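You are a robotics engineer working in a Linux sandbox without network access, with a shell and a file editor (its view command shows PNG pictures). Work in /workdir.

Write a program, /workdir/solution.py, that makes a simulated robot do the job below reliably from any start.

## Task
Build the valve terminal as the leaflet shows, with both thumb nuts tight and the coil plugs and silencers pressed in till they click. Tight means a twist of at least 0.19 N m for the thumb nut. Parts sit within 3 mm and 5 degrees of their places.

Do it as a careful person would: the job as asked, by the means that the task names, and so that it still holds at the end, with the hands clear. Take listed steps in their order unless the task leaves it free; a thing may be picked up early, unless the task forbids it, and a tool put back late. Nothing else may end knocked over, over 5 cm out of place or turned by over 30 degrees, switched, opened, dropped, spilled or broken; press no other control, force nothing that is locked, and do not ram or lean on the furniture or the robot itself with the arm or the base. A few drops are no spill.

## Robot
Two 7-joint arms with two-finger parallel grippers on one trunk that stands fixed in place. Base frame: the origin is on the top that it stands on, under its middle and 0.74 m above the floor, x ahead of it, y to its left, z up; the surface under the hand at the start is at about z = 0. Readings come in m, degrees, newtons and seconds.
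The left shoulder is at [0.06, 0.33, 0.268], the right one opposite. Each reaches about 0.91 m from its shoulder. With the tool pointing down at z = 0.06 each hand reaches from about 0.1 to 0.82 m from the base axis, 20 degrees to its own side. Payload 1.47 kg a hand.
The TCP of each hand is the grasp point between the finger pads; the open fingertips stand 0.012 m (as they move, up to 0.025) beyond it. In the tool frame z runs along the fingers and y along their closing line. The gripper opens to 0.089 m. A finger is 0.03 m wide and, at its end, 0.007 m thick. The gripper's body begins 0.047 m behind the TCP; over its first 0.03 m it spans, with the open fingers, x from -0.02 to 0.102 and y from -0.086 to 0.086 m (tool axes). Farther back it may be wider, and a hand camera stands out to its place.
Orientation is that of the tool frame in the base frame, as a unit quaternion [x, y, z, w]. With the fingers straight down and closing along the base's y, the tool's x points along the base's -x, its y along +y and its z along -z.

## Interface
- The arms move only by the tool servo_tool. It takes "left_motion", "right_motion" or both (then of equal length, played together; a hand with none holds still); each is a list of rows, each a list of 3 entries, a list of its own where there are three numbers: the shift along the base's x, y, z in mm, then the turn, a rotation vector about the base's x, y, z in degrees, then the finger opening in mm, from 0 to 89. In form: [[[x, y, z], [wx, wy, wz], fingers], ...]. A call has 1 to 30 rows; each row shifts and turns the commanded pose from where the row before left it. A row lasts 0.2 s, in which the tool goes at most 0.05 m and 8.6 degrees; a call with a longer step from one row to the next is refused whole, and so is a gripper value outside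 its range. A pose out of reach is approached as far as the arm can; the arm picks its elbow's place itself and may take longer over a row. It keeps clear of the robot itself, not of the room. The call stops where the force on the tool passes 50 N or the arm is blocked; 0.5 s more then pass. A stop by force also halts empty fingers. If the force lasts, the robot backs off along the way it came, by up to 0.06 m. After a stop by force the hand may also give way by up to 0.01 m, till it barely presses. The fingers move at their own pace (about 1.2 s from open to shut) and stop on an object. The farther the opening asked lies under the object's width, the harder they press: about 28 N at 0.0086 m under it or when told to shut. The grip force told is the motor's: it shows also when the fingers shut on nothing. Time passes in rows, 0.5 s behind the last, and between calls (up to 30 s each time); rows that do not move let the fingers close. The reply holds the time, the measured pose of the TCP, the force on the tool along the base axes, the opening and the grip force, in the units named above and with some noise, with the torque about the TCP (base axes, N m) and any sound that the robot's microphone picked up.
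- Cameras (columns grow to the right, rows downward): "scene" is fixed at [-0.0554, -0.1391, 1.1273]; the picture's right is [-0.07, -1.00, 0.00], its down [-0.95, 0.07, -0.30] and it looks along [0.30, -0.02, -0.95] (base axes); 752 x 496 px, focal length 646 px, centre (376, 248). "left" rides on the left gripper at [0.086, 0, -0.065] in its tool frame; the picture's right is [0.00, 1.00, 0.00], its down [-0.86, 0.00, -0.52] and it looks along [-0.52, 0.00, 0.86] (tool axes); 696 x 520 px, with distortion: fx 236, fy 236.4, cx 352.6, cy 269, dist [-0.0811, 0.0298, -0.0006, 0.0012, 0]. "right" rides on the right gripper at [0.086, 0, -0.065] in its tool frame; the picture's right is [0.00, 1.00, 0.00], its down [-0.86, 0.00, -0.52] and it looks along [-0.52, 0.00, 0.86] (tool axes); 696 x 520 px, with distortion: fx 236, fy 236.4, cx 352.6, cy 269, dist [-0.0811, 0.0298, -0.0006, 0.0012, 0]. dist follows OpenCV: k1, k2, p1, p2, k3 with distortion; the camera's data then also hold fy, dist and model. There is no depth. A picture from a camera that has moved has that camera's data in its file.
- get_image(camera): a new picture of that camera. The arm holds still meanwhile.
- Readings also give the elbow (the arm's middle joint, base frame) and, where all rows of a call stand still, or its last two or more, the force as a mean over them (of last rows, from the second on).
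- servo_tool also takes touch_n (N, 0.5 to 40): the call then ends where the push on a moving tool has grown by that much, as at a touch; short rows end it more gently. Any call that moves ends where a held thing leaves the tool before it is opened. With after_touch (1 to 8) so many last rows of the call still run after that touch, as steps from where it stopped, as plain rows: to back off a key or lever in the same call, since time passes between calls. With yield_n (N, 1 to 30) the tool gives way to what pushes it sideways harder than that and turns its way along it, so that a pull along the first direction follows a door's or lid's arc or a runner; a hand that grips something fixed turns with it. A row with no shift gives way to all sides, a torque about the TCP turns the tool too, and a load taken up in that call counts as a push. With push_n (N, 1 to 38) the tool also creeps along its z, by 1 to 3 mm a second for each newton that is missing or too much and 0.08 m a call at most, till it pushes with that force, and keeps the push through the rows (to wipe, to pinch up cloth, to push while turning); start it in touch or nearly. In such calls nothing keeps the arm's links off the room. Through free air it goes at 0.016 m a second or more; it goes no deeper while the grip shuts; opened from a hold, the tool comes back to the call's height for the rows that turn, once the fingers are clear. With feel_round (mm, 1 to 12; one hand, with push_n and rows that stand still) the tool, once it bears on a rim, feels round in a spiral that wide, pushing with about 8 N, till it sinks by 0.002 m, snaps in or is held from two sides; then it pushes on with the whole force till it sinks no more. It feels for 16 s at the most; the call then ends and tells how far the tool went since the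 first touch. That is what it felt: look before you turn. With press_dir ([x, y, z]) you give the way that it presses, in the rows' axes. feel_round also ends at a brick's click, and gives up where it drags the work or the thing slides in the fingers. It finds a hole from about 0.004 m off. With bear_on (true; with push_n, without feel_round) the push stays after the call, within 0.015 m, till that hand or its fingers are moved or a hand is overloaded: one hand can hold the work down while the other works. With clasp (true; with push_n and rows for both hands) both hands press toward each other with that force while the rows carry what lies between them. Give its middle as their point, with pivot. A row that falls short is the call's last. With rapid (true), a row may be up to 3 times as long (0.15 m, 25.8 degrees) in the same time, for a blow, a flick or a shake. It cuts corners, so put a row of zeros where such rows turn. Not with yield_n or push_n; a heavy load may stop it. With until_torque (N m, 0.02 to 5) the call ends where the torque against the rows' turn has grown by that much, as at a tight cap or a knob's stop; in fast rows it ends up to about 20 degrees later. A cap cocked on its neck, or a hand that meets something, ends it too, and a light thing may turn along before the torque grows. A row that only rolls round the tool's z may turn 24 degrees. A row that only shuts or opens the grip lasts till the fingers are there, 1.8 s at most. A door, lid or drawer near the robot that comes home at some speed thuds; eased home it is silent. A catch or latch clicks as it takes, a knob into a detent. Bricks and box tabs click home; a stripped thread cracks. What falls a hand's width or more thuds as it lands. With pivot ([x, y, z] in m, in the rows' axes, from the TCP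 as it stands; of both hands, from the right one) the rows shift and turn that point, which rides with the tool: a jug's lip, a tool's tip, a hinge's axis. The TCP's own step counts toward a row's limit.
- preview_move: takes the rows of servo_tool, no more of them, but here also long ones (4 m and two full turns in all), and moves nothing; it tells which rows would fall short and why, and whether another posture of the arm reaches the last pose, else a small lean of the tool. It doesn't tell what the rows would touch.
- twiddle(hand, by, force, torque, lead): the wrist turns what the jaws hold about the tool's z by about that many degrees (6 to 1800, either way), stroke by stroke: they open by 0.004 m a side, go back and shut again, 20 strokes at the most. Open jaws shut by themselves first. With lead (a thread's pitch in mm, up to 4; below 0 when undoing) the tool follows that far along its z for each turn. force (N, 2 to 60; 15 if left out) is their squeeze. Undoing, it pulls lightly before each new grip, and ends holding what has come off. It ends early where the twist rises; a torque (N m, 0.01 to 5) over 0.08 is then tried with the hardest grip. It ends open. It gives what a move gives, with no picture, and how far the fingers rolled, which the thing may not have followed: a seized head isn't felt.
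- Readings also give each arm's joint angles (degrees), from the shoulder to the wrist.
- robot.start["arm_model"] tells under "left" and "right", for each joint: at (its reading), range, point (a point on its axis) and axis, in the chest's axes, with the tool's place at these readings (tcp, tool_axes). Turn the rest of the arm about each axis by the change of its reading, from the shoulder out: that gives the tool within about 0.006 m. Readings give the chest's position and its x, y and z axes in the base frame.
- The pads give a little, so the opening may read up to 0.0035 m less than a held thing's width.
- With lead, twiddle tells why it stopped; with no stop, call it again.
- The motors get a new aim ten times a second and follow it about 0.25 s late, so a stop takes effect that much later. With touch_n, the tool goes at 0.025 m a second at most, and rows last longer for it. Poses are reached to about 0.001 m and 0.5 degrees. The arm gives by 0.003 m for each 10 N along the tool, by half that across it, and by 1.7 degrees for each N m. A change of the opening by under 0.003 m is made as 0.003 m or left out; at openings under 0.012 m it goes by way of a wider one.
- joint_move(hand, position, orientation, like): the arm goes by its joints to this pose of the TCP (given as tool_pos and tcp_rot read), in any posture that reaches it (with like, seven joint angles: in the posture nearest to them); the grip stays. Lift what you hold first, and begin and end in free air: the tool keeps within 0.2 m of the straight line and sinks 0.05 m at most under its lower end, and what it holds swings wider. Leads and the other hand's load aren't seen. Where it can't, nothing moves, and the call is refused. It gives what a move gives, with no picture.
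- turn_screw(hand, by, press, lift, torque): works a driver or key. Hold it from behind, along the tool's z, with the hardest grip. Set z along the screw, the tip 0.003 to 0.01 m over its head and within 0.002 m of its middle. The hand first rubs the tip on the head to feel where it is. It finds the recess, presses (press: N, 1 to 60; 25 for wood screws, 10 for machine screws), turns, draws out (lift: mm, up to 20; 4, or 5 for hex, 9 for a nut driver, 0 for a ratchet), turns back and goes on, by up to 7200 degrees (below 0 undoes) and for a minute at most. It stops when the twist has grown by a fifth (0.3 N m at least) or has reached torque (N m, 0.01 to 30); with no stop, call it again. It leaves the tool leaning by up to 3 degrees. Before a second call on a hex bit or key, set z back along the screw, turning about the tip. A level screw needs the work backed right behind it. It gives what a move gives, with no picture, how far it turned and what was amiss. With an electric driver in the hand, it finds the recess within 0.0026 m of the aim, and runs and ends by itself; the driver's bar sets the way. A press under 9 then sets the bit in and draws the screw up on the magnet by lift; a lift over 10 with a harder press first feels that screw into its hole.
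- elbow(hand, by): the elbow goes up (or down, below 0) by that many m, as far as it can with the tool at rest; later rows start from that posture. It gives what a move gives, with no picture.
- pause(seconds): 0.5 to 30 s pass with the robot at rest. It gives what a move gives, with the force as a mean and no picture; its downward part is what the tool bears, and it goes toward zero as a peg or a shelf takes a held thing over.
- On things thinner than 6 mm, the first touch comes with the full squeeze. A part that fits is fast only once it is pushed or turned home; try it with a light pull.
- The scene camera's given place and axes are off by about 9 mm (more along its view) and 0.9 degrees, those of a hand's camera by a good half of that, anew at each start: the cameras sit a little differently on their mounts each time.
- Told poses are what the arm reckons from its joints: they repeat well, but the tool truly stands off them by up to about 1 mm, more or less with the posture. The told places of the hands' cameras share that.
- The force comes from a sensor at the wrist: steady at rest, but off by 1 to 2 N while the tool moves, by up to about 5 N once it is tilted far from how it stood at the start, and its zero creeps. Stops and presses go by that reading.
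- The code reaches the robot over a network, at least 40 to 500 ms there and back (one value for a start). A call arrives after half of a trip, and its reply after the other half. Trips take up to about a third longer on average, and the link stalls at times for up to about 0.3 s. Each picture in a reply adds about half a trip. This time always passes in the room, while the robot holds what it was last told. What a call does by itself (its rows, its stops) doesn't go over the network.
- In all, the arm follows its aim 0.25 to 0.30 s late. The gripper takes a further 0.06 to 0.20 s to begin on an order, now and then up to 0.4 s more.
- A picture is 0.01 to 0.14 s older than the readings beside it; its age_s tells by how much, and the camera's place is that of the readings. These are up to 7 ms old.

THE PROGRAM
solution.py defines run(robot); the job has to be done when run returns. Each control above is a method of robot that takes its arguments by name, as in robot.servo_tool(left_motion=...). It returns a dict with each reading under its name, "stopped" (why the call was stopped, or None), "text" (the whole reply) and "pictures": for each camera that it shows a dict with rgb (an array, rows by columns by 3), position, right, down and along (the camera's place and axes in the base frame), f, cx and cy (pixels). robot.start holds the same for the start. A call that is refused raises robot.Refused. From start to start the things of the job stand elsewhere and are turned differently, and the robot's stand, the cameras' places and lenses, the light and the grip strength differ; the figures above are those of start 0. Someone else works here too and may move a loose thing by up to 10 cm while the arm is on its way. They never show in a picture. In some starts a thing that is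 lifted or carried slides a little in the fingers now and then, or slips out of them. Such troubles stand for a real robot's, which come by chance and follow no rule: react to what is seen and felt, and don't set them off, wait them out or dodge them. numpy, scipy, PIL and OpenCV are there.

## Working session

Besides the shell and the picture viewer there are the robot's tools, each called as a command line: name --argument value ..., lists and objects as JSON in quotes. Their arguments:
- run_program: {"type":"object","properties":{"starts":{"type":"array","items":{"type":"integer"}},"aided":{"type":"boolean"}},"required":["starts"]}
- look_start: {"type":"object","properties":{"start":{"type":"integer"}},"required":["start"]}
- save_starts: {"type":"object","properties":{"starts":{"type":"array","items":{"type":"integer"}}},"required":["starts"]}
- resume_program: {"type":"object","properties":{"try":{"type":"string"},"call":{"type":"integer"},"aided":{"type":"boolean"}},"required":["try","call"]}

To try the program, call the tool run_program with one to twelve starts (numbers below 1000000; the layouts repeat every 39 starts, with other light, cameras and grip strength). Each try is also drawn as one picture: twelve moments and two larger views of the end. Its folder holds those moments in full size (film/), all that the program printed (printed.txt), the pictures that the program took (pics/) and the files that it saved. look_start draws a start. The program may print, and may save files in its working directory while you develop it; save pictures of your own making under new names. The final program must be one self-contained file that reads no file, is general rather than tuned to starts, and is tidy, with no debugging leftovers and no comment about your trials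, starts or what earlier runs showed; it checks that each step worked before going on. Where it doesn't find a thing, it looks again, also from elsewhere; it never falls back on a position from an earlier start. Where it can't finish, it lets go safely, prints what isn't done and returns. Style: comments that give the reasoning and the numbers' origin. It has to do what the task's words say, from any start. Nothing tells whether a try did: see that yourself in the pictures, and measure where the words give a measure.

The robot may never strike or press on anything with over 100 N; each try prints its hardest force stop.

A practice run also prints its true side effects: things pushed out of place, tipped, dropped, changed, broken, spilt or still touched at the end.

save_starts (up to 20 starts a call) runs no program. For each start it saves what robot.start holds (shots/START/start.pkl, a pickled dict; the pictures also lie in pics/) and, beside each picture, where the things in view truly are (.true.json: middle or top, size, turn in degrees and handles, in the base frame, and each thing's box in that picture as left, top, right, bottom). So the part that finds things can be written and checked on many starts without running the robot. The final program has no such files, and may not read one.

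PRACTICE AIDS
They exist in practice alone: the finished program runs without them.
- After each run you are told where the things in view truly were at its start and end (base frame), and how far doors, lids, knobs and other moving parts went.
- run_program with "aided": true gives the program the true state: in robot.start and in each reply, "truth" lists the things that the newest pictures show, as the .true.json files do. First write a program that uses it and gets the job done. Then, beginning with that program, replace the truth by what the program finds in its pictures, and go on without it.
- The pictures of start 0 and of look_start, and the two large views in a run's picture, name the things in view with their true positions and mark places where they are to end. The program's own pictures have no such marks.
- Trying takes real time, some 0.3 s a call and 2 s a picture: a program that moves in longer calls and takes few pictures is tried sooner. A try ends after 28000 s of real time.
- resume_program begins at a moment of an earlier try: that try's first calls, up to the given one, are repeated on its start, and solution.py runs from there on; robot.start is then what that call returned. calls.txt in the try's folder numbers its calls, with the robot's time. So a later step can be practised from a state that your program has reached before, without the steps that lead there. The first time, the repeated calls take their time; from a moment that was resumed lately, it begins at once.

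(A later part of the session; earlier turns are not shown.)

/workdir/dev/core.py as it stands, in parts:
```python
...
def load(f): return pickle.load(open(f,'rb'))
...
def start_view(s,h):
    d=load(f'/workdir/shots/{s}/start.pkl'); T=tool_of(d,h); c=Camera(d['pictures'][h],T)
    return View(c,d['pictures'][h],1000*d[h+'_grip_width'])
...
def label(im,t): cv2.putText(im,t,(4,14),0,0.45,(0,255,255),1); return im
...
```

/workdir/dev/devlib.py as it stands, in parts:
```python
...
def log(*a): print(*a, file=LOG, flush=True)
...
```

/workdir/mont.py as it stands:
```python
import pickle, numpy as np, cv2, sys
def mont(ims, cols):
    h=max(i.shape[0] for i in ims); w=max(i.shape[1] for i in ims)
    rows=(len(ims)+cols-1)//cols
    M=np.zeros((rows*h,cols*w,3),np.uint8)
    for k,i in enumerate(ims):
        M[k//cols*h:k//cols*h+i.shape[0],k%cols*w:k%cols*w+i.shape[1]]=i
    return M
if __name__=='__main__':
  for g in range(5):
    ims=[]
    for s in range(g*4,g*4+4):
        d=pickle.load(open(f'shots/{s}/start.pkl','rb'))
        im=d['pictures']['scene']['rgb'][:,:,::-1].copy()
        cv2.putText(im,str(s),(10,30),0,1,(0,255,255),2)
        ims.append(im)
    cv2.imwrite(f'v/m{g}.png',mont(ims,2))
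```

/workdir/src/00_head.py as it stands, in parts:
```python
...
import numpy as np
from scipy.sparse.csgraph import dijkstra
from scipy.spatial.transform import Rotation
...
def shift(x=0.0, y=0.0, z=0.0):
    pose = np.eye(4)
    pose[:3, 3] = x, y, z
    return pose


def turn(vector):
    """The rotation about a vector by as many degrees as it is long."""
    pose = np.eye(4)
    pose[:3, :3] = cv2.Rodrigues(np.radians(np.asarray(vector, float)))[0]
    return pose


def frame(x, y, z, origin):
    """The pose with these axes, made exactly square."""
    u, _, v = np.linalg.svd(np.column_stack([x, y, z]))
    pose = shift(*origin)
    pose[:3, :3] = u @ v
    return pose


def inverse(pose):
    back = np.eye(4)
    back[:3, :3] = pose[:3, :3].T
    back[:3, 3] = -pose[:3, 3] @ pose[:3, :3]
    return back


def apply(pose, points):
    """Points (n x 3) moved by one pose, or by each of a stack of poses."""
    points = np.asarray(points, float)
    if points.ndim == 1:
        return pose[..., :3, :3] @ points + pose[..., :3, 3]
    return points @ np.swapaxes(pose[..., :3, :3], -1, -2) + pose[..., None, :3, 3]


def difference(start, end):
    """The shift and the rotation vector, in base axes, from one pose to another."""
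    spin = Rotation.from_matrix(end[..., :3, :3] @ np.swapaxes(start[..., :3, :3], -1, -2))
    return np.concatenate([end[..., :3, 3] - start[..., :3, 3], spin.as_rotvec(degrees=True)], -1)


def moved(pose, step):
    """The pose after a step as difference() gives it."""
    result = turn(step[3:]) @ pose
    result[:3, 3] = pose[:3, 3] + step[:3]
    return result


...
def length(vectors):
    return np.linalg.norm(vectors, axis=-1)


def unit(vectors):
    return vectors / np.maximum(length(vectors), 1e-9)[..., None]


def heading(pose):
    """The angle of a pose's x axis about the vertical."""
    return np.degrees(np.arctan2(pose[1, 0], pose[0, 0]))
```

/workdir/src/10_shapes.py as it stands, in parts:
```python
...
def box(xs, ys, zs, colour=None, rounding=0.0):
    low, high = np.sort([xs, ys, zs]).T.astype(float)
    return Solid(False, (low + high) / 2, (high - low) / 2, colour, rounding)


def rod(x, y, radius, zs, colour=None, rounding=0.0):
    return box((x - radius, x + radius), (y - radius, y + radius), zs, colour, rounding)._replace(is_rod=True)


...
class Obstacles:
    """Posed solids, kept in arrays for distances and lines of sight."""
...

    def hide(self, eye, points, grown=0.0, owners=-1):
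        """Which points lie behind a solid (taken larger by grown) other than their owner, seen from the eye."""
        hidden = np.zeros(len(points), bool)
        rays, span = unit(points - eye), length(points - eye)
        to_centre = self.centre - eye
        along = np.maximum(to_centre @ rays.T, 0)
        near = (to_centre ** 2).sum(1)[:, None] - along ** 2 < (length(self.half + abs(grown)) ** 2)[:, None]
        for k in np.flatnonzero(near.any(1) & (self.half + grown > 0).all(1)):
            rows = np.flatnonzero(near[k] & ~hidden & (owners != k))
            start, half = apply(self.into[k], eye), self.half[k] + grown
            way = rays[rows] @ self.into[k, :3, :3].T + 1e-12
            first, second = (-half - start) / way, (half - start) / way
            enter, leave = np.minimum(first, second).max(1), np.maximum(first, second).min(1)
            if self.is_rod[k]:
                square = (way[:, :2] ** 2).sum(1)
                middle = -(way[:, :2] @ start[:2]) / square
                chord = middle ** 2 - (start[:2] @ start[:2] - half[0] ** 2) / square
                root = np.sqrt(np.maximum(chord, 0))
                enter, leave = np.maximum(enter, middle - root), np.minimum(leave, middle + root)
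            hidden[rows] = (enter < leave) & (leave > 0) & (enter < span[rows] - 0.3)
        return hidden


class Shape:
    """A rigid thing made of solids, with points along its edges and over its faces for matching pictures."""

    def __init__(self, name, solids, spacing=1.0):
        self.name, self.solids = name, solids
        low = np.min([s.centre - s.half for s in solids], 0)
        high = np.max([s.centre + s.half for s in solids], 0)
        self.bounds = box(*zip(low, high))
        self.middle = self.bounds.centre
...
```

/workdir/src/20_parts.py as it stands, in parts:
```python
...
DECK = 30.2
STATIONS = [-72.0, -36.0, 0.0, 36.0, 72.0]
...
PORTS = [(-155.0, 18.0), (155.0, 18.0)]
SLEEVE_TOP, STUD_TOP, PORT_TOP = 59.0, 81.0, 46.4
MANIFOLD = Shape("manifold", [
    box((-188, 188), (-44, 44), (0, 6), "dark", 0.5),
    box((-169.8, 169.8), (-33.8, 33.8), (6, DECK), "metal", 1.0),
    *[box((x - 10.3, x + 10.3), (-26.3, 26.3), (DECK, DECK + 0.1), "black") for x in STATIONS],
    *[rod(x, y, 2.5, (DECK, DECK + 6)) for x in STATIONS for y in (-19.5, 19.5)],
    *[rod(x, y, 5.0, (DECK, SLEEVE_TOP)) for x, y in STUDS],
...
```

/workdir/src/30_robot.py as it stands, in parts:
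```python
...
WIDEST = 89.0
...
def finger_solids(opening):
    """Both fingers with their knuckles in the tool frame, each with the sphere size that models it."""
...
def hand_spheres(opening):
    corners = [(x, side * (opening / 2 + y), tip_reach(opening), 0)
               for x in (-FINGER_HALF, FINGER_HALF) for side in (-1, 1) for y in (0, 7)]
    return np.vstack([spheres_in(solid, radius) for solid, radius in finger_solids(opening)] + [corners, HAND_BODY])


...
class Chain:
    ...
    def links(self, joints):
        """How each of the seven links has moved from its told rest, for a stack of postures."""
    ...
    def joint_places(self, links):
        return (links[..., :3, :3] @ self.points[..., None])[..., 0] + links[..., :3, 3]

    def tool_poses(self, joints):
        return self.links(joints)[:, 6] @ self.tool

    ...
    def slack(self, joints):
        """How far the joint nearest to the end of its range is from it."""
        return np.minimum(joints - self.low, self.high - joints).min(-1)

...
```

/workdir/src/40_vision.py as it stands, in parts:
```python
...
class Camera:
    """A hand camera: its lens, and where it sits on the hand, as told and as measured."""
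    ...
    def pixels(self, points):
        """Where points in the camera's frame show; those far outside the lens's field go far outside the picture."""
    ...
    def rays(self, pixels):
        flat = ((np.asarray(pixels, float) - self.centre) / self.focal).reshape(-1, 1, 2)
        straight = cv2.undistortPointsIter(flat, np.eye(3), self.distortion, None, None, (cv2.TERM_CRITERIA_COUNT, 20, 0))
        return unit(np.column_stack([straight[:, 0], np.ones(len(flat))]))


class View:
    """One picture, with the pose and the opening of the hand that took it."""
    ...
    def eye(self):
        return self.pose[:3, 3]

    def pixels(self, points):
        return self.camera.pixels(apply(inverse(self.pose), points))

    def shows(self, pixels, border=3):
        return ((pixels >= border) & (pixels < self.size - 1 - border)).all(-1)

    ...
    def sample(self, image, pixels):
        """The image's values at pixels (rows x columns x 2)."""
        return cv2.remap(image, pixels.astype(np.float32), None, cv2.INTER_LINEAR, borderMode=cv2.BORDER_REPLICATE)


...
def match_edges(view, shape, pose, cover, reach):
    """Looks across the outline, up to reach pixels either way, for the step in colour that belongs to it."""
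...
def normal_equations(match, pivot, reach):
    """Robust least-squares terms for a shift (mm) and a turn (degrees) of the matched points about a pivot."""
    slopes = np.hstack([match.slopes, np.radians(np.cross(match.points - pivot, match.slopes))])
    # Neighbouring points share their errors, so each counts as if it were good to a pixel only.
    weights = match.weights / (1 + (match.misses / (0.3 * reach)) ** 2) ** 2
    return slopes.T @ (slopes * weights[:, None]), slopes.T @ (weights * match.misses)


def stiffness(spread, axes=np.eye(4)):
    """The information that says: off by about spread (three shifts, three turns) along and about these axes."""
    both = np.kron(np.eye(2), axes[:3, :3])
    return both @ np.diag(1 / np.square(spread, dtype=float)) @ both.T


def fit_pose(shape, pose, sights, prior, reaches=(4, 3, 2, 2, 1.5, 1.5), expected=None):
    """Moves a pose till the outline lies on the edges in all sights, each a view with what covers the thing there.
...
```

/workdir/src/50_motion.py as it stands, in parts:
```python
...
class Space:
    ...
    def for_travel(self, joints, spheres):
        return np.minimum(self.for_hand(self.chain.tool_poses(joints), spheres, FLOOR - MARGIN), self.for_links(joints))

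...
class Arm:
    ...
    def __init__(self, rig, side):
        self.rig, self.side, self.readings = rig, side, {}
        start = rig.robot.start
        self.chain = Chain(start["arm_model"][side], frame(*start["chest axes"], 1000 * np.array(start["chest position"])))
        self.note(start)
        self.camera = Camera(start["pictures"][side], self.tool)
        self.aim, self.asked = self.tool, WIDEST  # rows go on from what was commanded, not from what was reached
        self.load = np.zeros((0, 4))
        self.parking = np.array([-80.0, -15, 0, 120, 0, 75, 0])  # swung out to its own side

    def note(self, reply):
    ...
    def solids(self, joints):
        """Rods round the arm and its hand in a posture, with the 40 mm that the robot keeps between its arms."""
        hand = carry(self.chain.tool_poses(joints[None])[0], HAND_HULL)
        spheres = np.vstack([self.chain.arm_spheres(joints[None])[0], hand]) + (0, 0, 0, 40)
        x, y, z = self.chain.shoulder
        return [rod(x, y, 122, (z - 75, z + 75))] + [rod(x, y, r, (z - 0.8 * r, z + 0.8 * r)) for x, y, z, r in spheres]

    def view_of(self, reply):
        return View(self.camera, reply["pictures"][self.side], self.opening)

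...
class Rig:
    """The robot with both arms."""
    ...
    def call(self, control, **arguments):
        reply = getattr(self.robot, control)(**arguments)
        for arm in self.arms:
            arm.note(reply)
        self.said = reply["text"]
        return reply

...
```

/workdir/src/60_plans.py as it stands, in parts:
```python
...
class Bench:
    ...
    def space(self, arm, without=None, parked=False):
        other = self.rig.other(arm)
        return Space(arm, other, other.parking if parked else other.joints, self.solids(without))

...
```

```bash
cd /workdir && cat dev/dims.py; ls shots/1 shots/1/pics; cat shots/1/pics/*left*.true.json | head -c 3000
```

```text
from core import *
exec(open('dev/devlib.py').read().split("def lying")[1].join(["def lying",""]))
class FV(View):
    """view with its own deviation"""
    dev=np.zeros(6)
    @property
    def pose(self): return moved(self.tool,self.dev)@self.camera.mount
def fingers(view): return [(moved(view.tool,view.dev),s._replace(half=s.half+2.5)) for s,_ in finger_solids(view.opening)]+[(view.tool,box((-26,26),(-90,90),(-100,-40)))]
def dim_slopes(shape,local,solids):
    D=np.zeros((len(local),3,6*len(shape.solids)))
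    for n,(p,k) in enumerate(zip(local,solids)):
        s=shape.solids[k]; q=p-s.centre; tol=s.rounding+0.03
        for a in range(3):
            if s.is_rod and a<2: continue
            if abs(abs(q[a])-s.half[a])<tol: D[n,a,6*k+a]=1; D[n,a,6*k+3+a]=np.sign(q[a])
        if s.is_rod:
            D[n,0,6*k]=D[n,1,6*k+1]=1; D[n,:2,6*k+3]=unit(q[:2])
    return D
def adjust(views,objs,shapes,reaches,dims=True,free=(1,1,1,1,1,1),devs=(0.3,0.08),dimsd=1.0,verbose=True):
    """objs: list of [shapekey,pose,spread]; shapes: dict key->Shape"""
    cam=views[0].camera; keys=list(shapes); off={}; N=6+6*len(views)+6*len(objs)
    for k in keys: off[k]=N; N+=6*len(shapes[k].solids)
    for it,reach in enumerate(reaches):
        H=np.zeros((N,N)); g=np.zeros(N); res=[]
        for i,v in enumerate(views):
            for j,(k,pose,spread) in enumerate(objs):
                sh=shapes[k]
                if not v.shows(v.pixels(apply(pose,sh.edge_points[::20]))).any(): continue
                cover=Obstacles(fingers(v)+[(p2,s) for jj,(k2,p2,_) in enumerate(objs) if jj!=j for s in shapes[k2].solids])
                m=match_edges(v,sh,pose,cover,reach)
                if len(m.misses)<10: continue
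                w=m.weights/(1+(m.misses/(0.3*reach))**2)**2*np.minimum(1,length(m.slopes))
                J=np.zeros((len(w),N))
                def six(p): return np.hstack([m.slopes,np.radians(np.cross(m.points-p,m.slopes))])
                J[:,:6]=-six(v.eye)@np.kron(np.eye(2),v.tool[:3,:3])
                J[:,6+6*i:12+6*i]=-six(v.tool[:3,3])
                o=6+6*len(views)+6*j; J[:,o:o+6]=six(apply(pose,sh.middle))
                if dims and reach<2.6:
                    D=dim_slopes(sh,apply(inverse(pose),m.points),m.solids)
                    J[:,off[k]:off[k]+D.shape[2]]=np.einsum('na,nad->nd',m.slopes@pose[:3,:3],D)
                c=np.flatnonzero(np.abs(J).sum(0)); Jc=J[:,c]
                H[np.ix_(c,c)]+=Jc.T@(Jc*w[:,None]); g[c]+=Jc.T@(w*m.misses); res.append(np.abs(m.misses[m.weights>0.5]))
        P=np.zeros(N); P[:6]=1/(np.array([10,10,10,1,1,1.])*free+1e-4)**2
        for i,v in enumerate(views):
            p=1/np.repeat(devs,3)**2; P[6+6*i:12+6*i]=p; g[6+6*i:12+6*i]-=p*v.dev
        for j,(k,pose,spread) in enumerate(objs): o=6+6*len(views)+6*j; P[o:o+6]=1/np.array(spread,float)**2
        P[6+6*len(views)+6*len(objs):]=1/dimsd**2
        d=np.linalg.solve(H+np.diag(P),g); C=np.sqrt(np.diag(np.linalg.inv(H+np.diag(P))))
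        cam.mount=moved(cam.mount,d[:6])
        for i,v in enumerate(views): v.dev=v.dev+d[6+6*i:12+6*i]
        for j,ob in enumerate(objs):
            o=6+6*len(views)+6*j; mid=shift(*shapes[ob[0]].middle); ob[1]=moved(ob[1]@mid,d[o:o+6])@inverse(mid)
        if verbose: print(it,'med',np.median(np.concatenate(res)).round(3),'mount',difference(cam.told_mount,cam.mount))
        if dims and reach<2.6:
            for k in keys:
                new=[]
                for n,s in enumerate(shapes[k].solids):
                    e=d[off[k]+6*n:off[k]+6*n+6].copy()
                    if s.is_rod: e[4]=e[3]
                    if s.half[2]<0.2: e[2]+=e[5]; e[5]=0
                    new.append(s._replace(centre=s.centre+e[:3],half=s.half+e[3:]))
                shapes[k]=Shape(k,new,2.0 if k=='manifold' else 1.0)
    return off,C
def report(shapes):
    for k,sh in shapes.items():
        print(k)
        for s in sh.solids:
            if s.colour: print('   ',s.colour,'rod' if s.is_rod else 'box','c',s.centre[:2].round(2),'half',s.half[:2].round(2),'z',(s.centre[2]+np.array([-1,1])*s.half[2]).round(2))
if __name__=='__main__':
    fs=sorted(glob.glob('runs/006_start1/c*.pkl'))+sorted(glob.glob('runs/004_start1/m*.pkl'))
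    cam=start_view(1,'left').camera; he=load('dev/ba1.pkl')['he']; print(he)
    cam.mount=cam.told_mount@shift(*he[:3])@turn(np.degrees(he[3:]*1e-3))
    views=[FV(cam,load(f)['P'],89) for f in fs]
    sol=list(MANIFOLD.solids)
    sol=[s._replace(colour='steel') if s.is_rod and not s.colour and s.half[0]>2.6 else s for s in sol]
    shapes={'manifold':Shape('manifold',sol,2.0)}
    objs=[['manifold',shift(300,70,0)@turn(-90*Z),(5,5,.01,.001,.001,2)]]
    adjust(views,objs,shapes,(6,5,4,3,3,2.5,2.5,2,2,1.5,1.5,1.5))
    report(shapes); print(objs[0][1][:3,3],heading(objs[0][1])); print(np.array([v.dev for v in views]))
    pickle.dump((cam.mount,[v.dev for v in views],objs[0][1]),open('dev/cal1.pkl','wb'))
    ims=[overlay(views[i],[(shapes['manifold'],objs[0][1])],3,apply(objs[0][1],np.array(p,float)),(300,200)) for i,p in ((11,(-130,0,40)),(15,(130,0,40)),(16,(-130,0,40)),(20,(-60,0,30)))]
    cv2.imwrite('v/out.png',mont(ims,2))
shots/1:
pics
start.pkl

shots/1/pics:
000_left.json
000_left.png
000_left.true.json
000_right.json
000_right.png
000_right.true.json
000_scene.json
000_scene.png
000_scene.true.json
{"time_s": 0.0, "things": [{"name": "solenoid valve", "centre": [0.395, 0.2, 0.03], "size": [0.022, 0.054, 0.059], "yaw": -103.0, "tilt": 0, "foot_top_z": [0.0, 0.059], "box": [400, 173, 426, 215]}, {"name": "solenoid valve", "centre": [0.178, 0.279, 0.03], "size": [0.022, 0.054, 0.059], "yaw": 70.0, "tilt": 0, "foot_top_z": [0.0, 0.059], "box": [469, -4, 528, 56]}, {"name": "solenoid valve", "centre": [0.256, 0.416, 0.03], "size": [0.022, 0.054, 0.059], "yaw": 37.0, "tilt": 0, "foot_top_z": [0.0, 0.059], "box": [541, 68, 621, 120]}, {"name": "solenoid valve", "centre": [0.273, 0.329, 0.03], "size": [0.022, 0.054, 0.059], "yaw": -62.0, "tilt": 0, "foot_top_z": [0.0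, 0.059], "box": [491, 86, 533, 134]}, {"name": "blanking block", "centre": [0.308, 0.513, 0.015], "size": [0.022, 0.054, 0.03], "yaw": 49.0, "tilt": 0, "foot_top_z": [0.0, 0.03], "box": [586, 115, 653, 159]}, {"name": "clamp bar", "centre": [0.207, -0.031, 0.005], "size": [0.266, 0.014, 0.01], "yaw": 81.0, "tilt": 0, "foot_top_z": [0.0, 0.01], "box": [157, 22, 356, 83]}, {"name": "thumb nut", "centre": [0.238, -0.292, 0.009], "size": [0.025, 0.025, 0.017], "yaw": 82.0, "tilt": 0, "foot_top_z": [0.0, 0.017], "box": [63, 64, 98, 92]}, {"name": "thumb nut", "centre": [0.111, 0.13, 0.009], "size": [0.025, 0.025, 0.017], "yaw": 84.0, "tilt": 0, "foot_top_z": [0.0, 0.017]}, {"name": "silencer", "centre": [0.377, 0.078, 0.008], "size": [0.017, 0.017, 0.05], "yaw": 55.0, "tilt": 93, "foot_top_z": [-0.003, 0.019], "box": [334, 165, 348, 195]}, {"name": "silencer", "centre": [0.374, -0.308, 0.008], "size": [0.017, 0.017, 0.05], "yaw": -142.0, "tilt": 93, "foot_top_z": [-0.002, 0.018], "box": [109, 166, 141, 194]}, {"name": "coil plug", "centre": [0.444, -0.185, 0.009], "size": [0.018, 0.018, 0.027], "yaw": -97.0, "tilt": 90, "foot_top_z": [0.0, 0.018], "box": [195, 212, 214, 226]}, {"name": "coil plug", "centre": [0.497, -0.207, 0.009], "size": [0.018, 0.018, 0.027], "yaw": 65.0, "tilt": 90, "foot_top_z": [0.0, 0.018], "box": [192, 236, 209, 250]}, {"name": "coil plug", "centre": [0.289, -0.236, 0.009], "size": [0.018, 0.018, 0.027], "yaw": 48.0, "tilt": 90, "foot_top_z": [0.0, 0.018], "box": [127, 113, 154, 134]}, {"name": "coil plug", "centre": [0.131, -0.168, 0.009], "size": [0.018, 0.018, 0.027], "yaw": -73.0, "tilt": 90, "foot_top_z": [0.0, 0.018]}, {"name": "leaflet", "centre": [0.561, 0.102, 0.133], "size": [0.42, 0.193, 0.265], "yaw": -84.0, "tilt": 0, "foot_top_z": [0.0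, 0.265], "box": [220, 220, 522, 413]}, {"name": "silencer holder", "centre": [0.395, -0.22, 0.009], "size": [0.09, 0.032, 0.018], "yaw": -90.0, "tilt": 0, "foot_top_z": [0.0, 0.018], "box": [146, 181, 206, 203]}]}
```

View /workdir/start0/pics/000_scene.png

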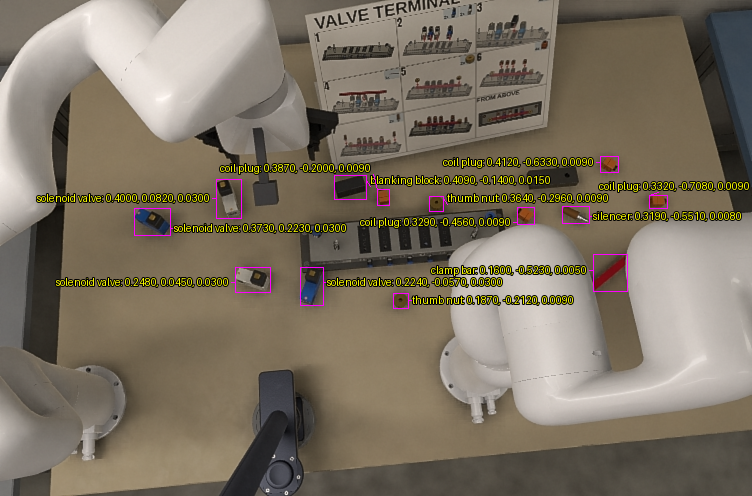

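View /workdir/start0/pics/000_left.png

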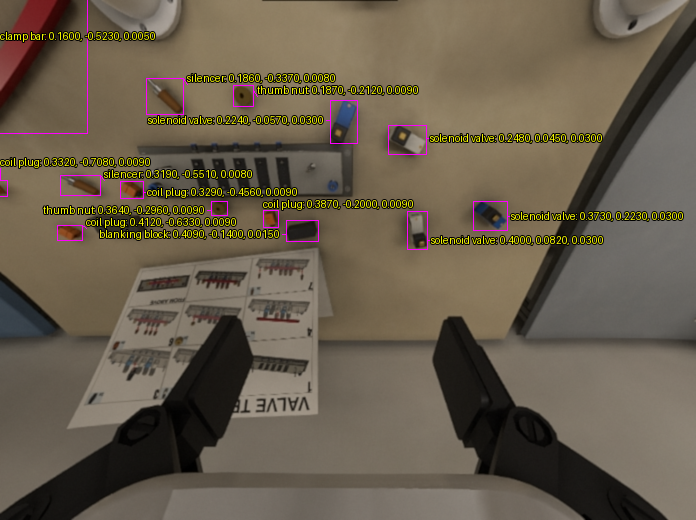

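```bash
cd /workdir && cat > dev/t11.py <<'E'
from core import *
man=load('dev/man.pkl')
ims=[]
for s in (0,1,2,3,4,5,8,15,17):
    d=load(f'shots/{s}/start.pkl')
    T=np.eye(4); c=Camera(d['pictures']['scene'],T); v=View(c,d['pictures']['scene'],89)
    M=man[s,'left']
    xs=np.arange(-1000,1000,3.2); ys=np.arange(650,-650,-3.2)
    g=np.stack([*np.meshgrid(xs,ys),np.zeros((len(ys),len(xs)))],-1)
    M=shift(M[0,3],M[1,3],0)@turn(heading(M)*Z)
    px=v.pixels(apply(M,g.reshape(-1,3))).reshape(g.shape[:2]+(2,))
    im=v.sample(v.rgb,px); im[~v.shows(px,0)]=0
    im=np.ascontiguousarray(im[:,:,::-1]).astype(np.uint8)
    for x in range(-800,801,200): cv2.line(im,(int((x+1000)/3.2),0),(int((x+1000)/3.2),1000),(0,255,0) if x else (0,0,255),1)
    for y in range(-600,601,200): cv2.line(im,(0,int((650-y)/3.2)),(1000,int((650-y)/3.2)),(0,255,0) if y else (0,0,255),1)
    ims.append(label(im,f'{s} {M[0,3]:.0f} {M[1,3]:.0f} {heading(M):.0f}'))
cv2.imwrite('v/out.png',mont(ims,3))
E
python dev/t11.py
```

```text
(no output)
```

View /workdir/v/out.png

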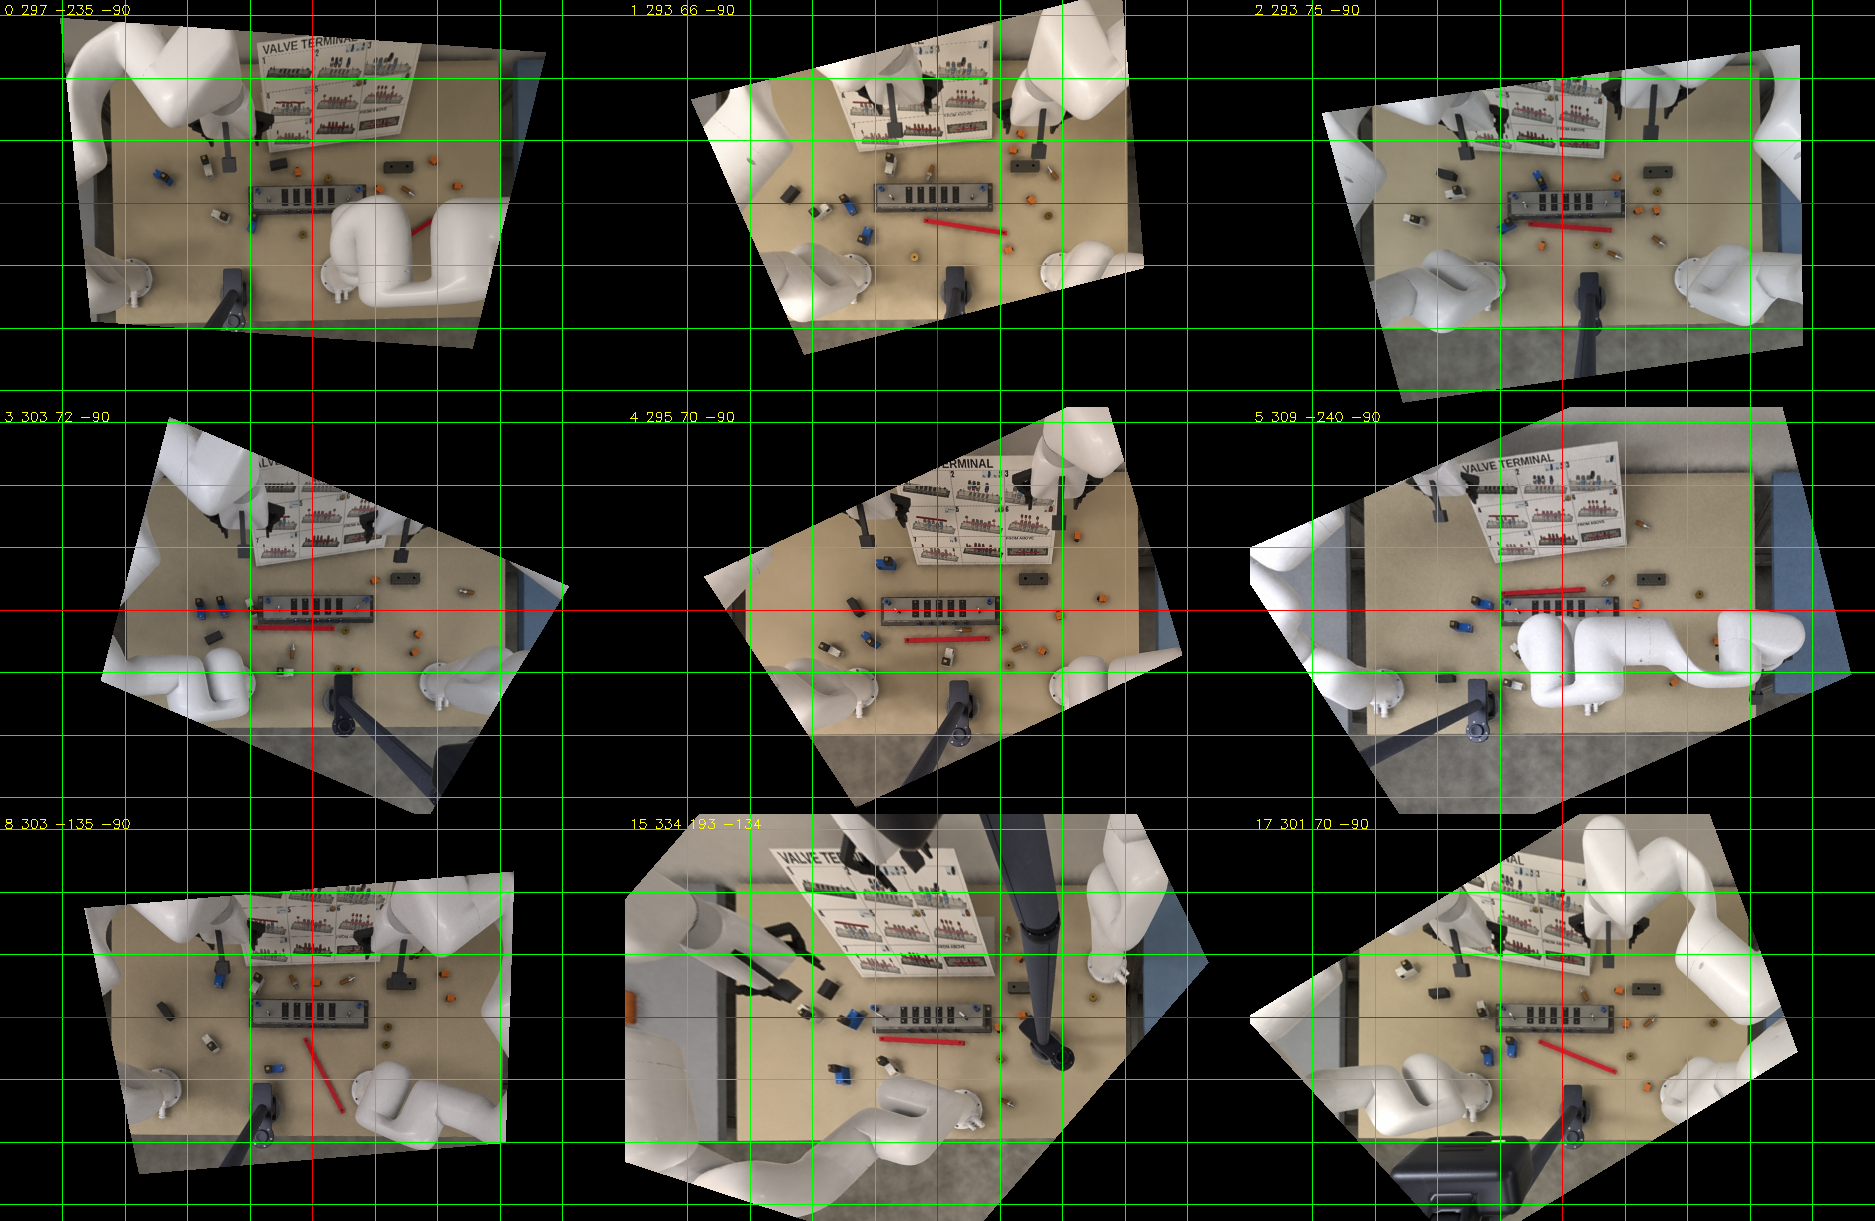

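```bash
cd /workdir && cat dev/t6.py; python - <<'E'
import sys; sys.path.insert(0,'dev')
from core import *
man=load('dev/man.pkl')
for s in range(20):
    d=load(f'shots/{s}/start.pkl'); M=man[s,'left']
    print(s,M[:2,3].round(),round(heading(M)),man[s,'right'][:2,3].round(),np.array(d['pictures']['scene']['position']),d['left_tool_pos'],d['right_tool_pos'])
print(d['arm_model']['left']['range'])
class R: start=d
rig=Rig(R); a=rig.arms[0]
for q in ([-80.,-15,0,120,0,75,0],[-80,-35,0,105,0,110,0],[-80,-25,0,105,0,100,0],[-80,-35,0,120,0,95,0],[-80,-25,0,112,0,93,0],[-80,-45,0,115,0,110,0]):
    q=np.array([q],float); print(q,a.chain.tool_poses(q)[0,:3,3],a.chain.joint_places(a.chain.links(q))[0,3],a.chain.slack(q))
E
```

```text
from core import *
exec(open('dev/devlib.py').read().replace("open('log.txt', 'w')","sys.stdout"))
class R: start=load('shots/1/start.pkl')
rig=Rig(R); b=Bench(rig); b.manifold=M=shift(300,70.5,0)@turn([0,0,-90])
b.things,b.fixtures=truth_things(json.load(open('shots/1/pics/000_scene.true.json'))['things'],[(395,200),(256,416)])
for k in (WHITE,BLANK,CLAMP,THUMB,COIL_PLUG,MUFFLER): print(k.name,k.turns_needed)
for k,g in places(M):
    t=[t for t in b.things if t.kind is k and not t.fitted][0]
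    for i in range(3):
            t0=time.time(); m=b.plan(t,g)
            print(k.name,t.middle.round(),m and (m.fits,m.arm.side,round(m.grasp.cost),m.pick.opening,m.pick.hover[:3,2].round(1),round(m.pick.cost),m.pick.joints.round(),m.place.opening,round(m.place.cost),m.place.joints.round()),round(time.time()-t0,2))
            if not m or m.fits: break
            t.pose=m.place.pose
    t.fitted=True; t.pose=g
0 [ 297. -235.] -90 [ 298. -225.] [-0.06 -0.14  1.13] [0.3174, -0.0468, 0.3817] [0.0684, -0.7304, 0.3547]
1 [293.  66.] -90 [289.  71.] [-0.01 -0.04  1.08] [0.3806, 0.094, 0.3791] [0.352, -0.1724, 0.3538]
2 [293.  75.] -90 [307.  64.] [-0.03 -0.02  1.05] [0.3914, 0.2473, 0.2781] [0.3728, -0.1199, 0.3775]
3 [303.  72.] -90 [307.  68.] [-0.07  0.2   1.09] [0.3786, 0.2664, 0.329] [0.3845, -0.0725, 0.289]
4 [295.  70.] -90 [301.  68.] [-0.01 -0.15  1.11] [0.437, 0.1519, 0.2816] [0.4296, -0.2379, 0.3627]
5 [ 309. -240.] -90 [ 308. -229.] [-0.13 -0.46  1.42] [0.4995, -0.0179, 0.3045] [0.0683, -0.7304, 0.3491]
6 [240.  78.] -90 [251.  69.] [-0.06  0.1   1.2 ] [0.3305, 0.3243, 0.3581] [0.3901, -0.0348, 0.3123]
7 [296. 122.] -89 [296. 121.] [-0.16  0.05  1.51] [0.3701, 0.2782, 0.3349] [0.3803, -0.0946, 0.3067]
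8 [ 303. -135.] -90 [ 312. -128.] [ 0.   -0.15  1.13] [0.3894, 0.0456, 0.287] [0.3437, -0.3096, 0.3539]
9 [297.  68.] -90 [302.  73.] [-0.01 -0.11  1.11] [0.4335, 0.1615, 0.2995] [0.3415, -0.191, 0.3581]
10 [295. 120.] -90 [304. 120.] [0.01 0.21 1.03] [0.3777, 0.2684, 0.3345] [0.4622, -0.0249, 0.3667]
11 [293.  78.] -90 [298.  64.] [-0.07  0.03  1.06] [0.4258, 0.2467, 0.3521] [0.3841, -0.0753, 0.3254]
12 [316. 176.] -89 [305. 173.] [-0.03  0.04  1.07] [0.3989, 0.5249, 0.3677] [0.4625, 0.0076, 0.3581]
13 [293.  70.] -90 [300.  68.] [0.02 0.03 1.1 ] [0.3671, 0.2818, 0.3438] [0.4583, -0.0578, 0.3646]
14 [312.  72.] -89 [305.  68.] [-0.05 -0.16  1.09] [0.4202, 0.1937, 0.2939] [0.4159, -0.2029, 0.3023]
15 [334. 193.] -134 [329. 195.] [-0.31  0.08  0.93] [0.3596, 0.2905, 0.3303] [0.3193, -0.0243, 0.3762]
16 [256. -81.] -90 [ 858. -164.] [-0.44 -1.24  0.43] [0.3163, -0.051, 0.3814] [0.3777, -0.5453, 0.366]
17 [301.  70.] -90 [300.  71.] [-0.1  -0.12  1.13] [0.3443, 0.1857, 0.332] [0.3761, -0.1093, 0.3144]
18 [306. 175.] -90 [298. 174.] [0.02 0.15 1.1 ] [0.3468, 0.3062, 0.3541] [0.3898, -0.0438, 0.3389]
19 [300.  69.] -90 [305.  77.] [-0.13 -0.4   0.86] [0.3557, 0.1643, 0.3245] [0.3599, -0.1533, 0.3148]
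[[-175.0, 175.0], [-116.0, 118.0], [-175.0, 175.0], [-3.0, 181.0], [-175.0, 175.0], [-95.0, 178.0], [-175.0, 175.0]]
[[-80. -15.   0. 120.   0.  75.   0.]] [129.47 725.67 303.81] [ 55.54 305.33 564.42] [61.]
[[-80. -35.   0. 105.   0. 110.   0.]] [102.51 572.54 481.06] [ 38.21 206.9  537.96] [68.]
[[-80. -25.   0. 105.   0. 100.   0.]] [115.91 648.68 444.5 ] [ 46.67 254.98 555.56] [76.]
[[-80. -35.   0. 120.   0.  95.   0.]] [109.29 611.05 398.16] [ 38.21 206.9  537.96] [61.]
[[-80. -25.   0. 112.   0.  93.   0.]] [118.36 662.6  404.03] [ 46.67 254.98 555.56] [69.]
[[-80. -45.   0. 115.   0. 110.   0.]] [ 94.71 528.21 455.25] [ 30.4  162.57 512.14] [66.]
```

```bash
cd /workdir && python - <<'E'
import re
p='src/10_shapes.py'; s=open(p).read()
old=s[s.index("    def hide(self, eye, points"):s.index("class Shape:")]
new='''    def cast(self, eye, rays, grown=0.0, owners=-1):
        """How far each ray from the eye goes till it meets a solid (taken larger by grown) other than its owner, and which."""
        depth, struck = np.full(len(rays), np.inf), np.full(len(rays), -1)
        to_centre, radius = self.centre - eye, length(self.half + abs(grown))
        least = np.sqrt(np.maximum((to_centre ** 2).sum(1) - radius ** 2, 0)) - 1e9 * (length(to_centre) < radius)
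        near = to_centre @ rays.T > least[:, None]
        for k in np.flatnonzero(near.any(1) & (self.half + grown > 0).all(1)):
            rows = np.flatnonzero(near[k] & (owners != k))
            start, half = apply(self.into[k], eye), self.half[k] + grown
            way = self.into[k, :3, :3] @ rays[rows].T + 1e-12
            first, second = (-half - start)[:, None] / way, (half - start)[:, None] / way
            enter, leave = np.minimum(first, second).max(0), np.maximum(first, second).min(0)
            if self.is_rod[k]:
                square = (way[:2] ** 2).sum(0)
                middle = -(start[:2] @ way[:2]) / square
                root = np.sqrt(np.maximum(middle ** 2 - (start[:2] @ start[:2] - half[0] ** 2) / square, 0))
                enter, leave = np.maximum(enter, middle - root), np.minimum(leave, middle + root)
            nearer = (enter < leave) & (leave > 0) & (enter < depth[rows])
            depth[rows[nearer]], struck[rows[nearer]] = enter[nearer], k
        return depth, struck

    def hide(self, eye, points, grown=0.0, owners=-1):
        """Which points lie behind a solid, seen from the eye."""
        return self.cast(eye, unit(points - eye), grown, owners)[0] < length(points - eye) - 0.3


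'''
s=s.replace(old,new); open(p,'w').write(s)

p='src/20_parts.py'; s=open(p).read()
s+='''
# The work place round the manifold: the table's top, the wall behind it, and the side tables with what stands on them.
TABLE = box((-615, 615), (-380, 415), (-30, 0), "table")
SURROUNDINGS = [box((-1500, 1500), (415, 700), (0, 1500)),
                box((-1500, -650), (-600, 415), (0, 300)), box((650, 1500), (-600, 415), (0, 300))]
'''
open(p,'w').write(s)

p='src/50_motion.py'; s=open(p).read()
s=s.replace('''        self.parking = np.array([-80.0, -15, 0, 120, 0, 75, 0])  # swung out to its own side
''','''        self.parking = self.joints
''')
s=s.replace('''    def view_of(self, reply):''','''    def choose_parking(self, space):
        """A folded posture, the hand 400 high, swung out to the arm's own side as far as the room allows."""
        postures = np.array([[swing, -25, 0, 112, 0, 93, 0] for swing in sorted(range(-150, 31, 10), key=lambda a: abs(a + 82))])
        self.parking = postures[np.minimum(space.for_travel(postures, hand_spheres(WIDEST)), 30).argmax()].astype(float)

    def cover(self, grown):
        """The hand's solids that its own camera sees, in the tool frame."""
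        solids = [solid for solid, _ in finger_solids(self.opening)] + [box((-26, 26), (-90, 90), (-100, -40))]
        return [solid._replace(half=solid.half + grown) for solid in solids]

    def view_of(self, reply):''')
s=s.replace("rod(x, y, 122, (z - 75, z + 75))","rod(x, y, 133, (z - 75, z + 75))")
s=s.replace('''        self.said = reply["text"]
''','''        self.heard += str(reply.get("heard") or "")
''')
open(p,'w').write(s)
E
cat > src/65_manifold.py <<'E'
# ---------------------------------------------------------------- finding the manifold and measuring the cameras

def gasket_pattern(cell):
    """The five dark gaskets on the deck as a pattern whose product with a picture's log brightness is their contrast."""
    xs, ys = np.meshgrid(np.arange(-40, 41) * cell, np.arange(-9, 10) * cell)
    inside = np.minimum(10.3 - np.abs(xs[..., None] - STATIONS).min(-1), 26.3 - np.abs(ys))
    pattern = np.clip(-inside / cell, -0.5, 0.5).astype(np.float32)
    pattern -= pattern.mean()
    return pattern / (pattern ** 2).sum()


def spot_manifold(view):
    """The manifold's rough pose by its gaskets, sought in the picture redrawn from above; None if they don't show."""
    cell, half, centre = 2.5, 560, 330 * X
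    steps = np.arange(-half, half + 1, cell)
    grid = np.stack([*np.meshgrid(steps, steps), np.full((len(steps),) * 2, DECK)], -1) + centre
    top = view.sample(np.log(view.rgb.mean(2) + 5), view.pixels(grid))

    def best(yaws, scales):
        found = []
        for yaw in yaws:
            spin = cv2.getRotationMatrix2D((half / cell, half / cell), yaw, 1)
            turned = cv2.warpAffine(top, spin, top.shape, borderMode=cv2.BORDER_REPLICATE)
            for scale in scales:
                _, contrast, _, corner = cv2.minMaxLoc(cv2.matchTemplate(turned, gasket_pattern(cell / scale), cv2.TM_CCORR))
                found.append((contrast, yaw, scale, corner))
        return max(found)

    # A camera that sits up to 20 mm off its told place shows the pattern up to a tenth larger or smaller.
    rough = best(range(-180, 0, 3), [1])[1]
    contrast, yaw, scale, corner = best(range(rough - 2, rough + 3), np.arange(0.91, 1.1, 0.02))
    if contrast < 0.68:  # the gaskets give 0.8 to 1.2, the leaflet's drawings of them 0.6 at most
        return None
    pose = shift(*centre) @ turn(yaw * Z) @ shift((corner[0] + 40) * cell - half, (corner[1] + 9) * cell - half)
    return shift(*((view.eye - apply(pose, DECK * Z)) * (1 - 1 / scale))) @ pose


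def right_way_round(view, pose):
    """The gaskets look the same from both sides; the blue ports are at the back."""
    def blueness(candidate):
        rims = [(x + 6 * np.cos(a), y + 6 * np.sin(a), PORT_TOP) for x, y in PORTS for a in range(6)]
        rgb = view.sample(view.rgb, view.pixels(apply(candidate, rims))[None])[0] + 5
        return np.log(rgb[:, 2] / rgb[:, 0]).mean()

    return max((pose, pose @ turn(180 * Z)), key=blueness)


# One picture's measure of the manifold: the pose in the camera's frame, and the information on it in base axes.
Sighting = namedtuple("Sighting", "view seen information")


def sight_manifold(view, cover):
    pose = spot_manifold(view)
    if pose is None:
        return None
    pose = fit_pose(MANIFOLD, right_way_round(view, pose), [(view, cover)], stiffness((20, 20, 20, 1, 1, 5)),
                    (4, 4, 3, 3, 3, 2.5, 2, 2, 1.5, 1.5))
    information = normal_equations(match_edges(view, MANIFOLD, pose, cover, 1.5), pose[:3, 3], 1.5)[0] + 1e-3 * np.eye(6)
    # The arm truly stands up to 1 mm off its told pose, which no number of edge points averages out.
    doubt = np.linalg.inv(information) + np.diag(np.square([0.5, 0.5, 0.5, 0.15, 0.15, 0.1]))
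    return Sighting(view, inverse(view.pose) @ pose, np.linalg.inv(doubt))


def calibrate(cameras, sightings):
    """Sets the cameras' mounts so that all sightings show one manifold that stands on the table, and gives its pose."""
    first = sightings[0].view.pose @ sightings[0].seen
    weights = [np.linalg.cholesky(sighting.information).T for sighting in sightings]

    def settle(values):
        for camera, step in zip(cameras, values[3:].reshape(-1, 6)):
            camera.mount = moved(camera.told_mount, step)
        return shift(first[0, 3] + values[0], first[1, 3] + values[1]) @ turn((heading(first) + values[2]) * Z)

    def misses(values):
        pose = settle(values)
        rows = [weight @ difference(pose, s.view.pose @ s.seen) for s, weight in zip(sightings, weights)]
        softened = [row / (1 + (length(row) / 6) ** 2) ** 0.25 for row in rows]  # one bad fit must not spoil the rest
        return np.concatenate(softened + [values[3:] / np.tile([10, 10, 10, 0.7, 0.7, 0.7], len(cameras))])

    return settle(least_squares(misses, np.zeros(3 + 6 * len(cameras)), diff_step=None).x)
E
sed -i 's/^from scipy.sparse.csgraph import dijkstra/from scipy.optimize import least_squares\nfrom scipy.sparse.csgraph import dijkstra/' src/00_head.py
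cat > dev/t12.py <<'E'
from core import *
def cov(v): return Obstacles([(v.tool,s._replace(half=s.half+12)) for s in [s for s,_ in finger_solids(v.opening)]+[box((-26,26),(-90,90),(-100,-40))]])
L=start_view(1,'left'); R=start_view(1,'right')
fs=sorted(glob.glob('runs/006_start1/c*.pkl'))+sorted(glob.glob('runs/004_start1/m*.pkl'))
S=[]
for v in [L,R]+[View(L.camera,load(f)['P'],89) for f in fs]:
    s=sight_manifold(v,cov(v))
    print(v.tool[:3,3],round(heading(v.tool)),v.tool[:3,2],s and ((v.pose@s.seen)[:3,3],np.sqrt(np.diag(np.linalg.inv(s.information)))))
    if s: S.append(s)
t0=time.time(); M=calibrate([L.camera,R.camera],S); print(M[:3,3],heading(M),time.time()-t0)
for c in (L.camera,R.camera): print(difference(c.told_mount,c.mount))
print(difference(L.camera.told_mount,load('dev/cal1.pkl')[0]))
for s in S: print(difference(M,s.view.pose@s.seen))
E
python dev/t12.py
```

```text
[380.6  94.  379.1] -180 [-0. -0. -1.] (array([292.96,  65.88,  16.83]), array([0.51, 0.51, 0.61, 0.2 , 0.31, 0.11]))
[ 352.  -172.4  353.8] 180 [-0. -0. -1.] (array([289.19,  71.24,  10.2 ]), array([0.51, 0.57, 0.65, 0.2 , 0.28, 0.11]))
[283.04  80.19 136.42] 180 [-0. -0. -1.] (array([293.17,  64.45,  16.33]), array([0.51, 0.5 , 0.52, 0.16, 0.27, 0.11]))
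[286.92  69.19 136.07] -140 [-0. -0. -1.] (array([298.53,  61.56,  16.35]), array([0.51, 0.5 , 0.52, 0.16, 0.25, 0.11]))
[230.84  80.43 221.51] -180 [-0.  0. -1.] (array([292.54,  65.43,  15.42]), array([0.53, 0.51, 0.54, 0.18, 0.39, 0.12]))
[298.88  83.13 136.1 ] -90 [-0. -0. -1.] (array([301.87,  63.47,  16.48]), array([0.51, 0.51, 0.54, 0.24, 0.35, 0.12]))
[299.48  54.38 137.7 ] -90 [-0.    0.32 -0.95] (array([303.06,  58.63,  13.57]), array([0.51, 0.52, 0.53, 0.18, 0.29, 0.11]))
[285.13 176.53 115.07] -120 [ 0.12  0.2  -0.97] (array([842.61, 397.5 , -12.6 ]), array([31.63, 31.63, 31.63, 31.62, 31.62, 31.62]))
[249.6  200.05 114.81] -180 [ 0.4  -0.   -0.91] (array([286.06,  64.18,  10.48]), array([0.52, 0.51, 0.51, 0.16, 0.2 , 0.12]))
[244.8   80.39 111.89] 180 [ 0.45 -0.   -0.89] (array([290.85,  63.97,   8.48]), array([0.54, 0.52, 0.52, 0.16, 0.25, 0.12]))
[248.93 -29.82 114.17] -180 [ 0.4   0.   -0.92] (array([294.03,  67.8 ,  10.3 ]), array([0.73, 0.56, 0.56, 0.22, 0.63, 0.26]))
[293.52   3.99 119.32] 150 [-0.01 -0.   -1.  ] (array([293.87,  69.48,  13.54]), array([0.53, 0.52, 0.56, 0.26, 0.6 , 0.13]))
[334.78  80.29  83.15] 180 [-0.44  0.   -0.9 ] (array([297.52,  64.46,  12.89]), array([0.52, 0.51, 0.55, 0.17, 0.41, 0.12]))
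[292.8  219.42 119.25] 180 [ 0.  0. -1.] (array([ 784.16, -194.51,  -15.22]), array([31.63, 31.63, 31.63, 31.62, 31.62, 31.62]))
[293.18 150.12 118.93] -180 [ 0.  0. -1.] (array([292.97,  64.2 ,  15.37]), array([0.51, 0.5 , 0.51, 0.16, 0.25, 0.11]))
[292.58  80.12 118.81] -180 [-0.  0. -1.] (array([293.35,  64.24,  16.31]), array([0.51, 0.5 , 0.51, 0.16, 0.24, 0.11]))
[293.05   0.47 119.4 ] -180 [ 0. -0. -1.] (array([785.46, 317.26, -15.24]), array([31.63, 31.63, 31.63, 31.62, 31.62, 31.62]))
[293.74 -70.4  118.85] -180 [-0.  0. -1.] (array([801.88, 255.34, -15.2 ]), array([31.63, 31.63, 31.63, 31.62, 31.62, 31.62]))
[262.72 199.66 106.04] -180 [ 0.33  0.   -0.94] (array([ 795.7 , -205.44,  -10.76]), array([31.63, 31.63, 31.63, 31.62, 31.62, 31.62]))
[261.87  79.88 105.27] 180 [ 0.32 -0.   -0.95] (array([293.64,  64.42,   9.21]), array([0.54, 0.52, 0.53, 0.18, 0.24, 0.13]))
[263.19 -49.77 105.81] 180 [ 0.32 -0.   -0.95] (array([830.7 , 275.02, -10.78]), array([31.63, 31.63, 31.63, 31.62, 31.62, 31.62]))
[328.27 200.15  96.25] 180 [-0.36  0.   -0.93] (array([298.68,  62.87,  16.33]), array([0.51, 0.52, 0.52, 0.16, 0.22, 0.11]))
[328.87  79.56  96.05] 180 [-0.36  0.   -0.93] None
[329.84 -49.88  95.25] -180 [-0.37 -0.01 -0.93] (array([298.63,  68.9 ,  13.98]), array([0.52, 0.52, 0.51, 0.18, 0.28, 0.12]))
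[298.78  68.68   0.  ] -89.77157072988577 0.4770960807800293
[-5.18  4.68 15.61  0.29 -0.05 -0.33]
[-14.3   -0.97   9.     0.24   0.43  -0.39]
[-6.79  6.74 16.61  0.37 -0.15 -0.25]
[-0.16 -0.26  1.36  0.04 -0.72  0.01]
[-0.01 -0.    0.03 -0.   -0.14 -0.02]
[-0.23  0.01  0.86  0.09  0.08  0.1 ]
[ 1.11 -0.41  0.88  0.18  0.31  0.12]
[-0.79  0.93  0.01  0.26  0.42 -0.08]
[-1.08  0.1   0.94  0.03  0.3   0.19]
[ 0.21 -0.    0.56 -0.06 -0.1   0.11]
[543.82 340.93 -23.7   -0.16  -0.33   8.02]
[-1.14 -0.29 -0.63  0.03  0.26 -0.08]
[ 3.89 -0.51 -2.87 -0.49 -0.42 -0.1 ]
[   6.07    3.4    -2.46   -0.16   -0.71 -170.13]
[ 1.39  1.86 -2.35 -0.05  0.72 -6.62]
[-3.2   0.19 -3.36 -0.22 -2.48  0.26]
[ 493.09 -256.2   -28.19   -0.26   -0.17  -45.9 ]
[ 0.01 -0.14  0.29 -0.07  0.28 -0.06]
[-0.03 -0.08  0.87  0.03 -0.02  0.11]
[ 490.21  255.51  -31.97   -0.09   -0.36 -130.9 ]
[ 506.56  193.73  -31.95   -0.09   -0.36 -130.9 ]
[ 508.54 -268.04  -20.54   -0.2     0.49  151.98]
[ 4.98  0.04 -3.67 -0.15 -0.92  0.05]
[540.8  212.49 -25.46  -0.39   0.06  33.98]
[ 0.25 -1.34  0.32 -0.25  0.03  0.08]
[-1.77  4.55 -2.75  1.49 -0.14 -0.02]
```

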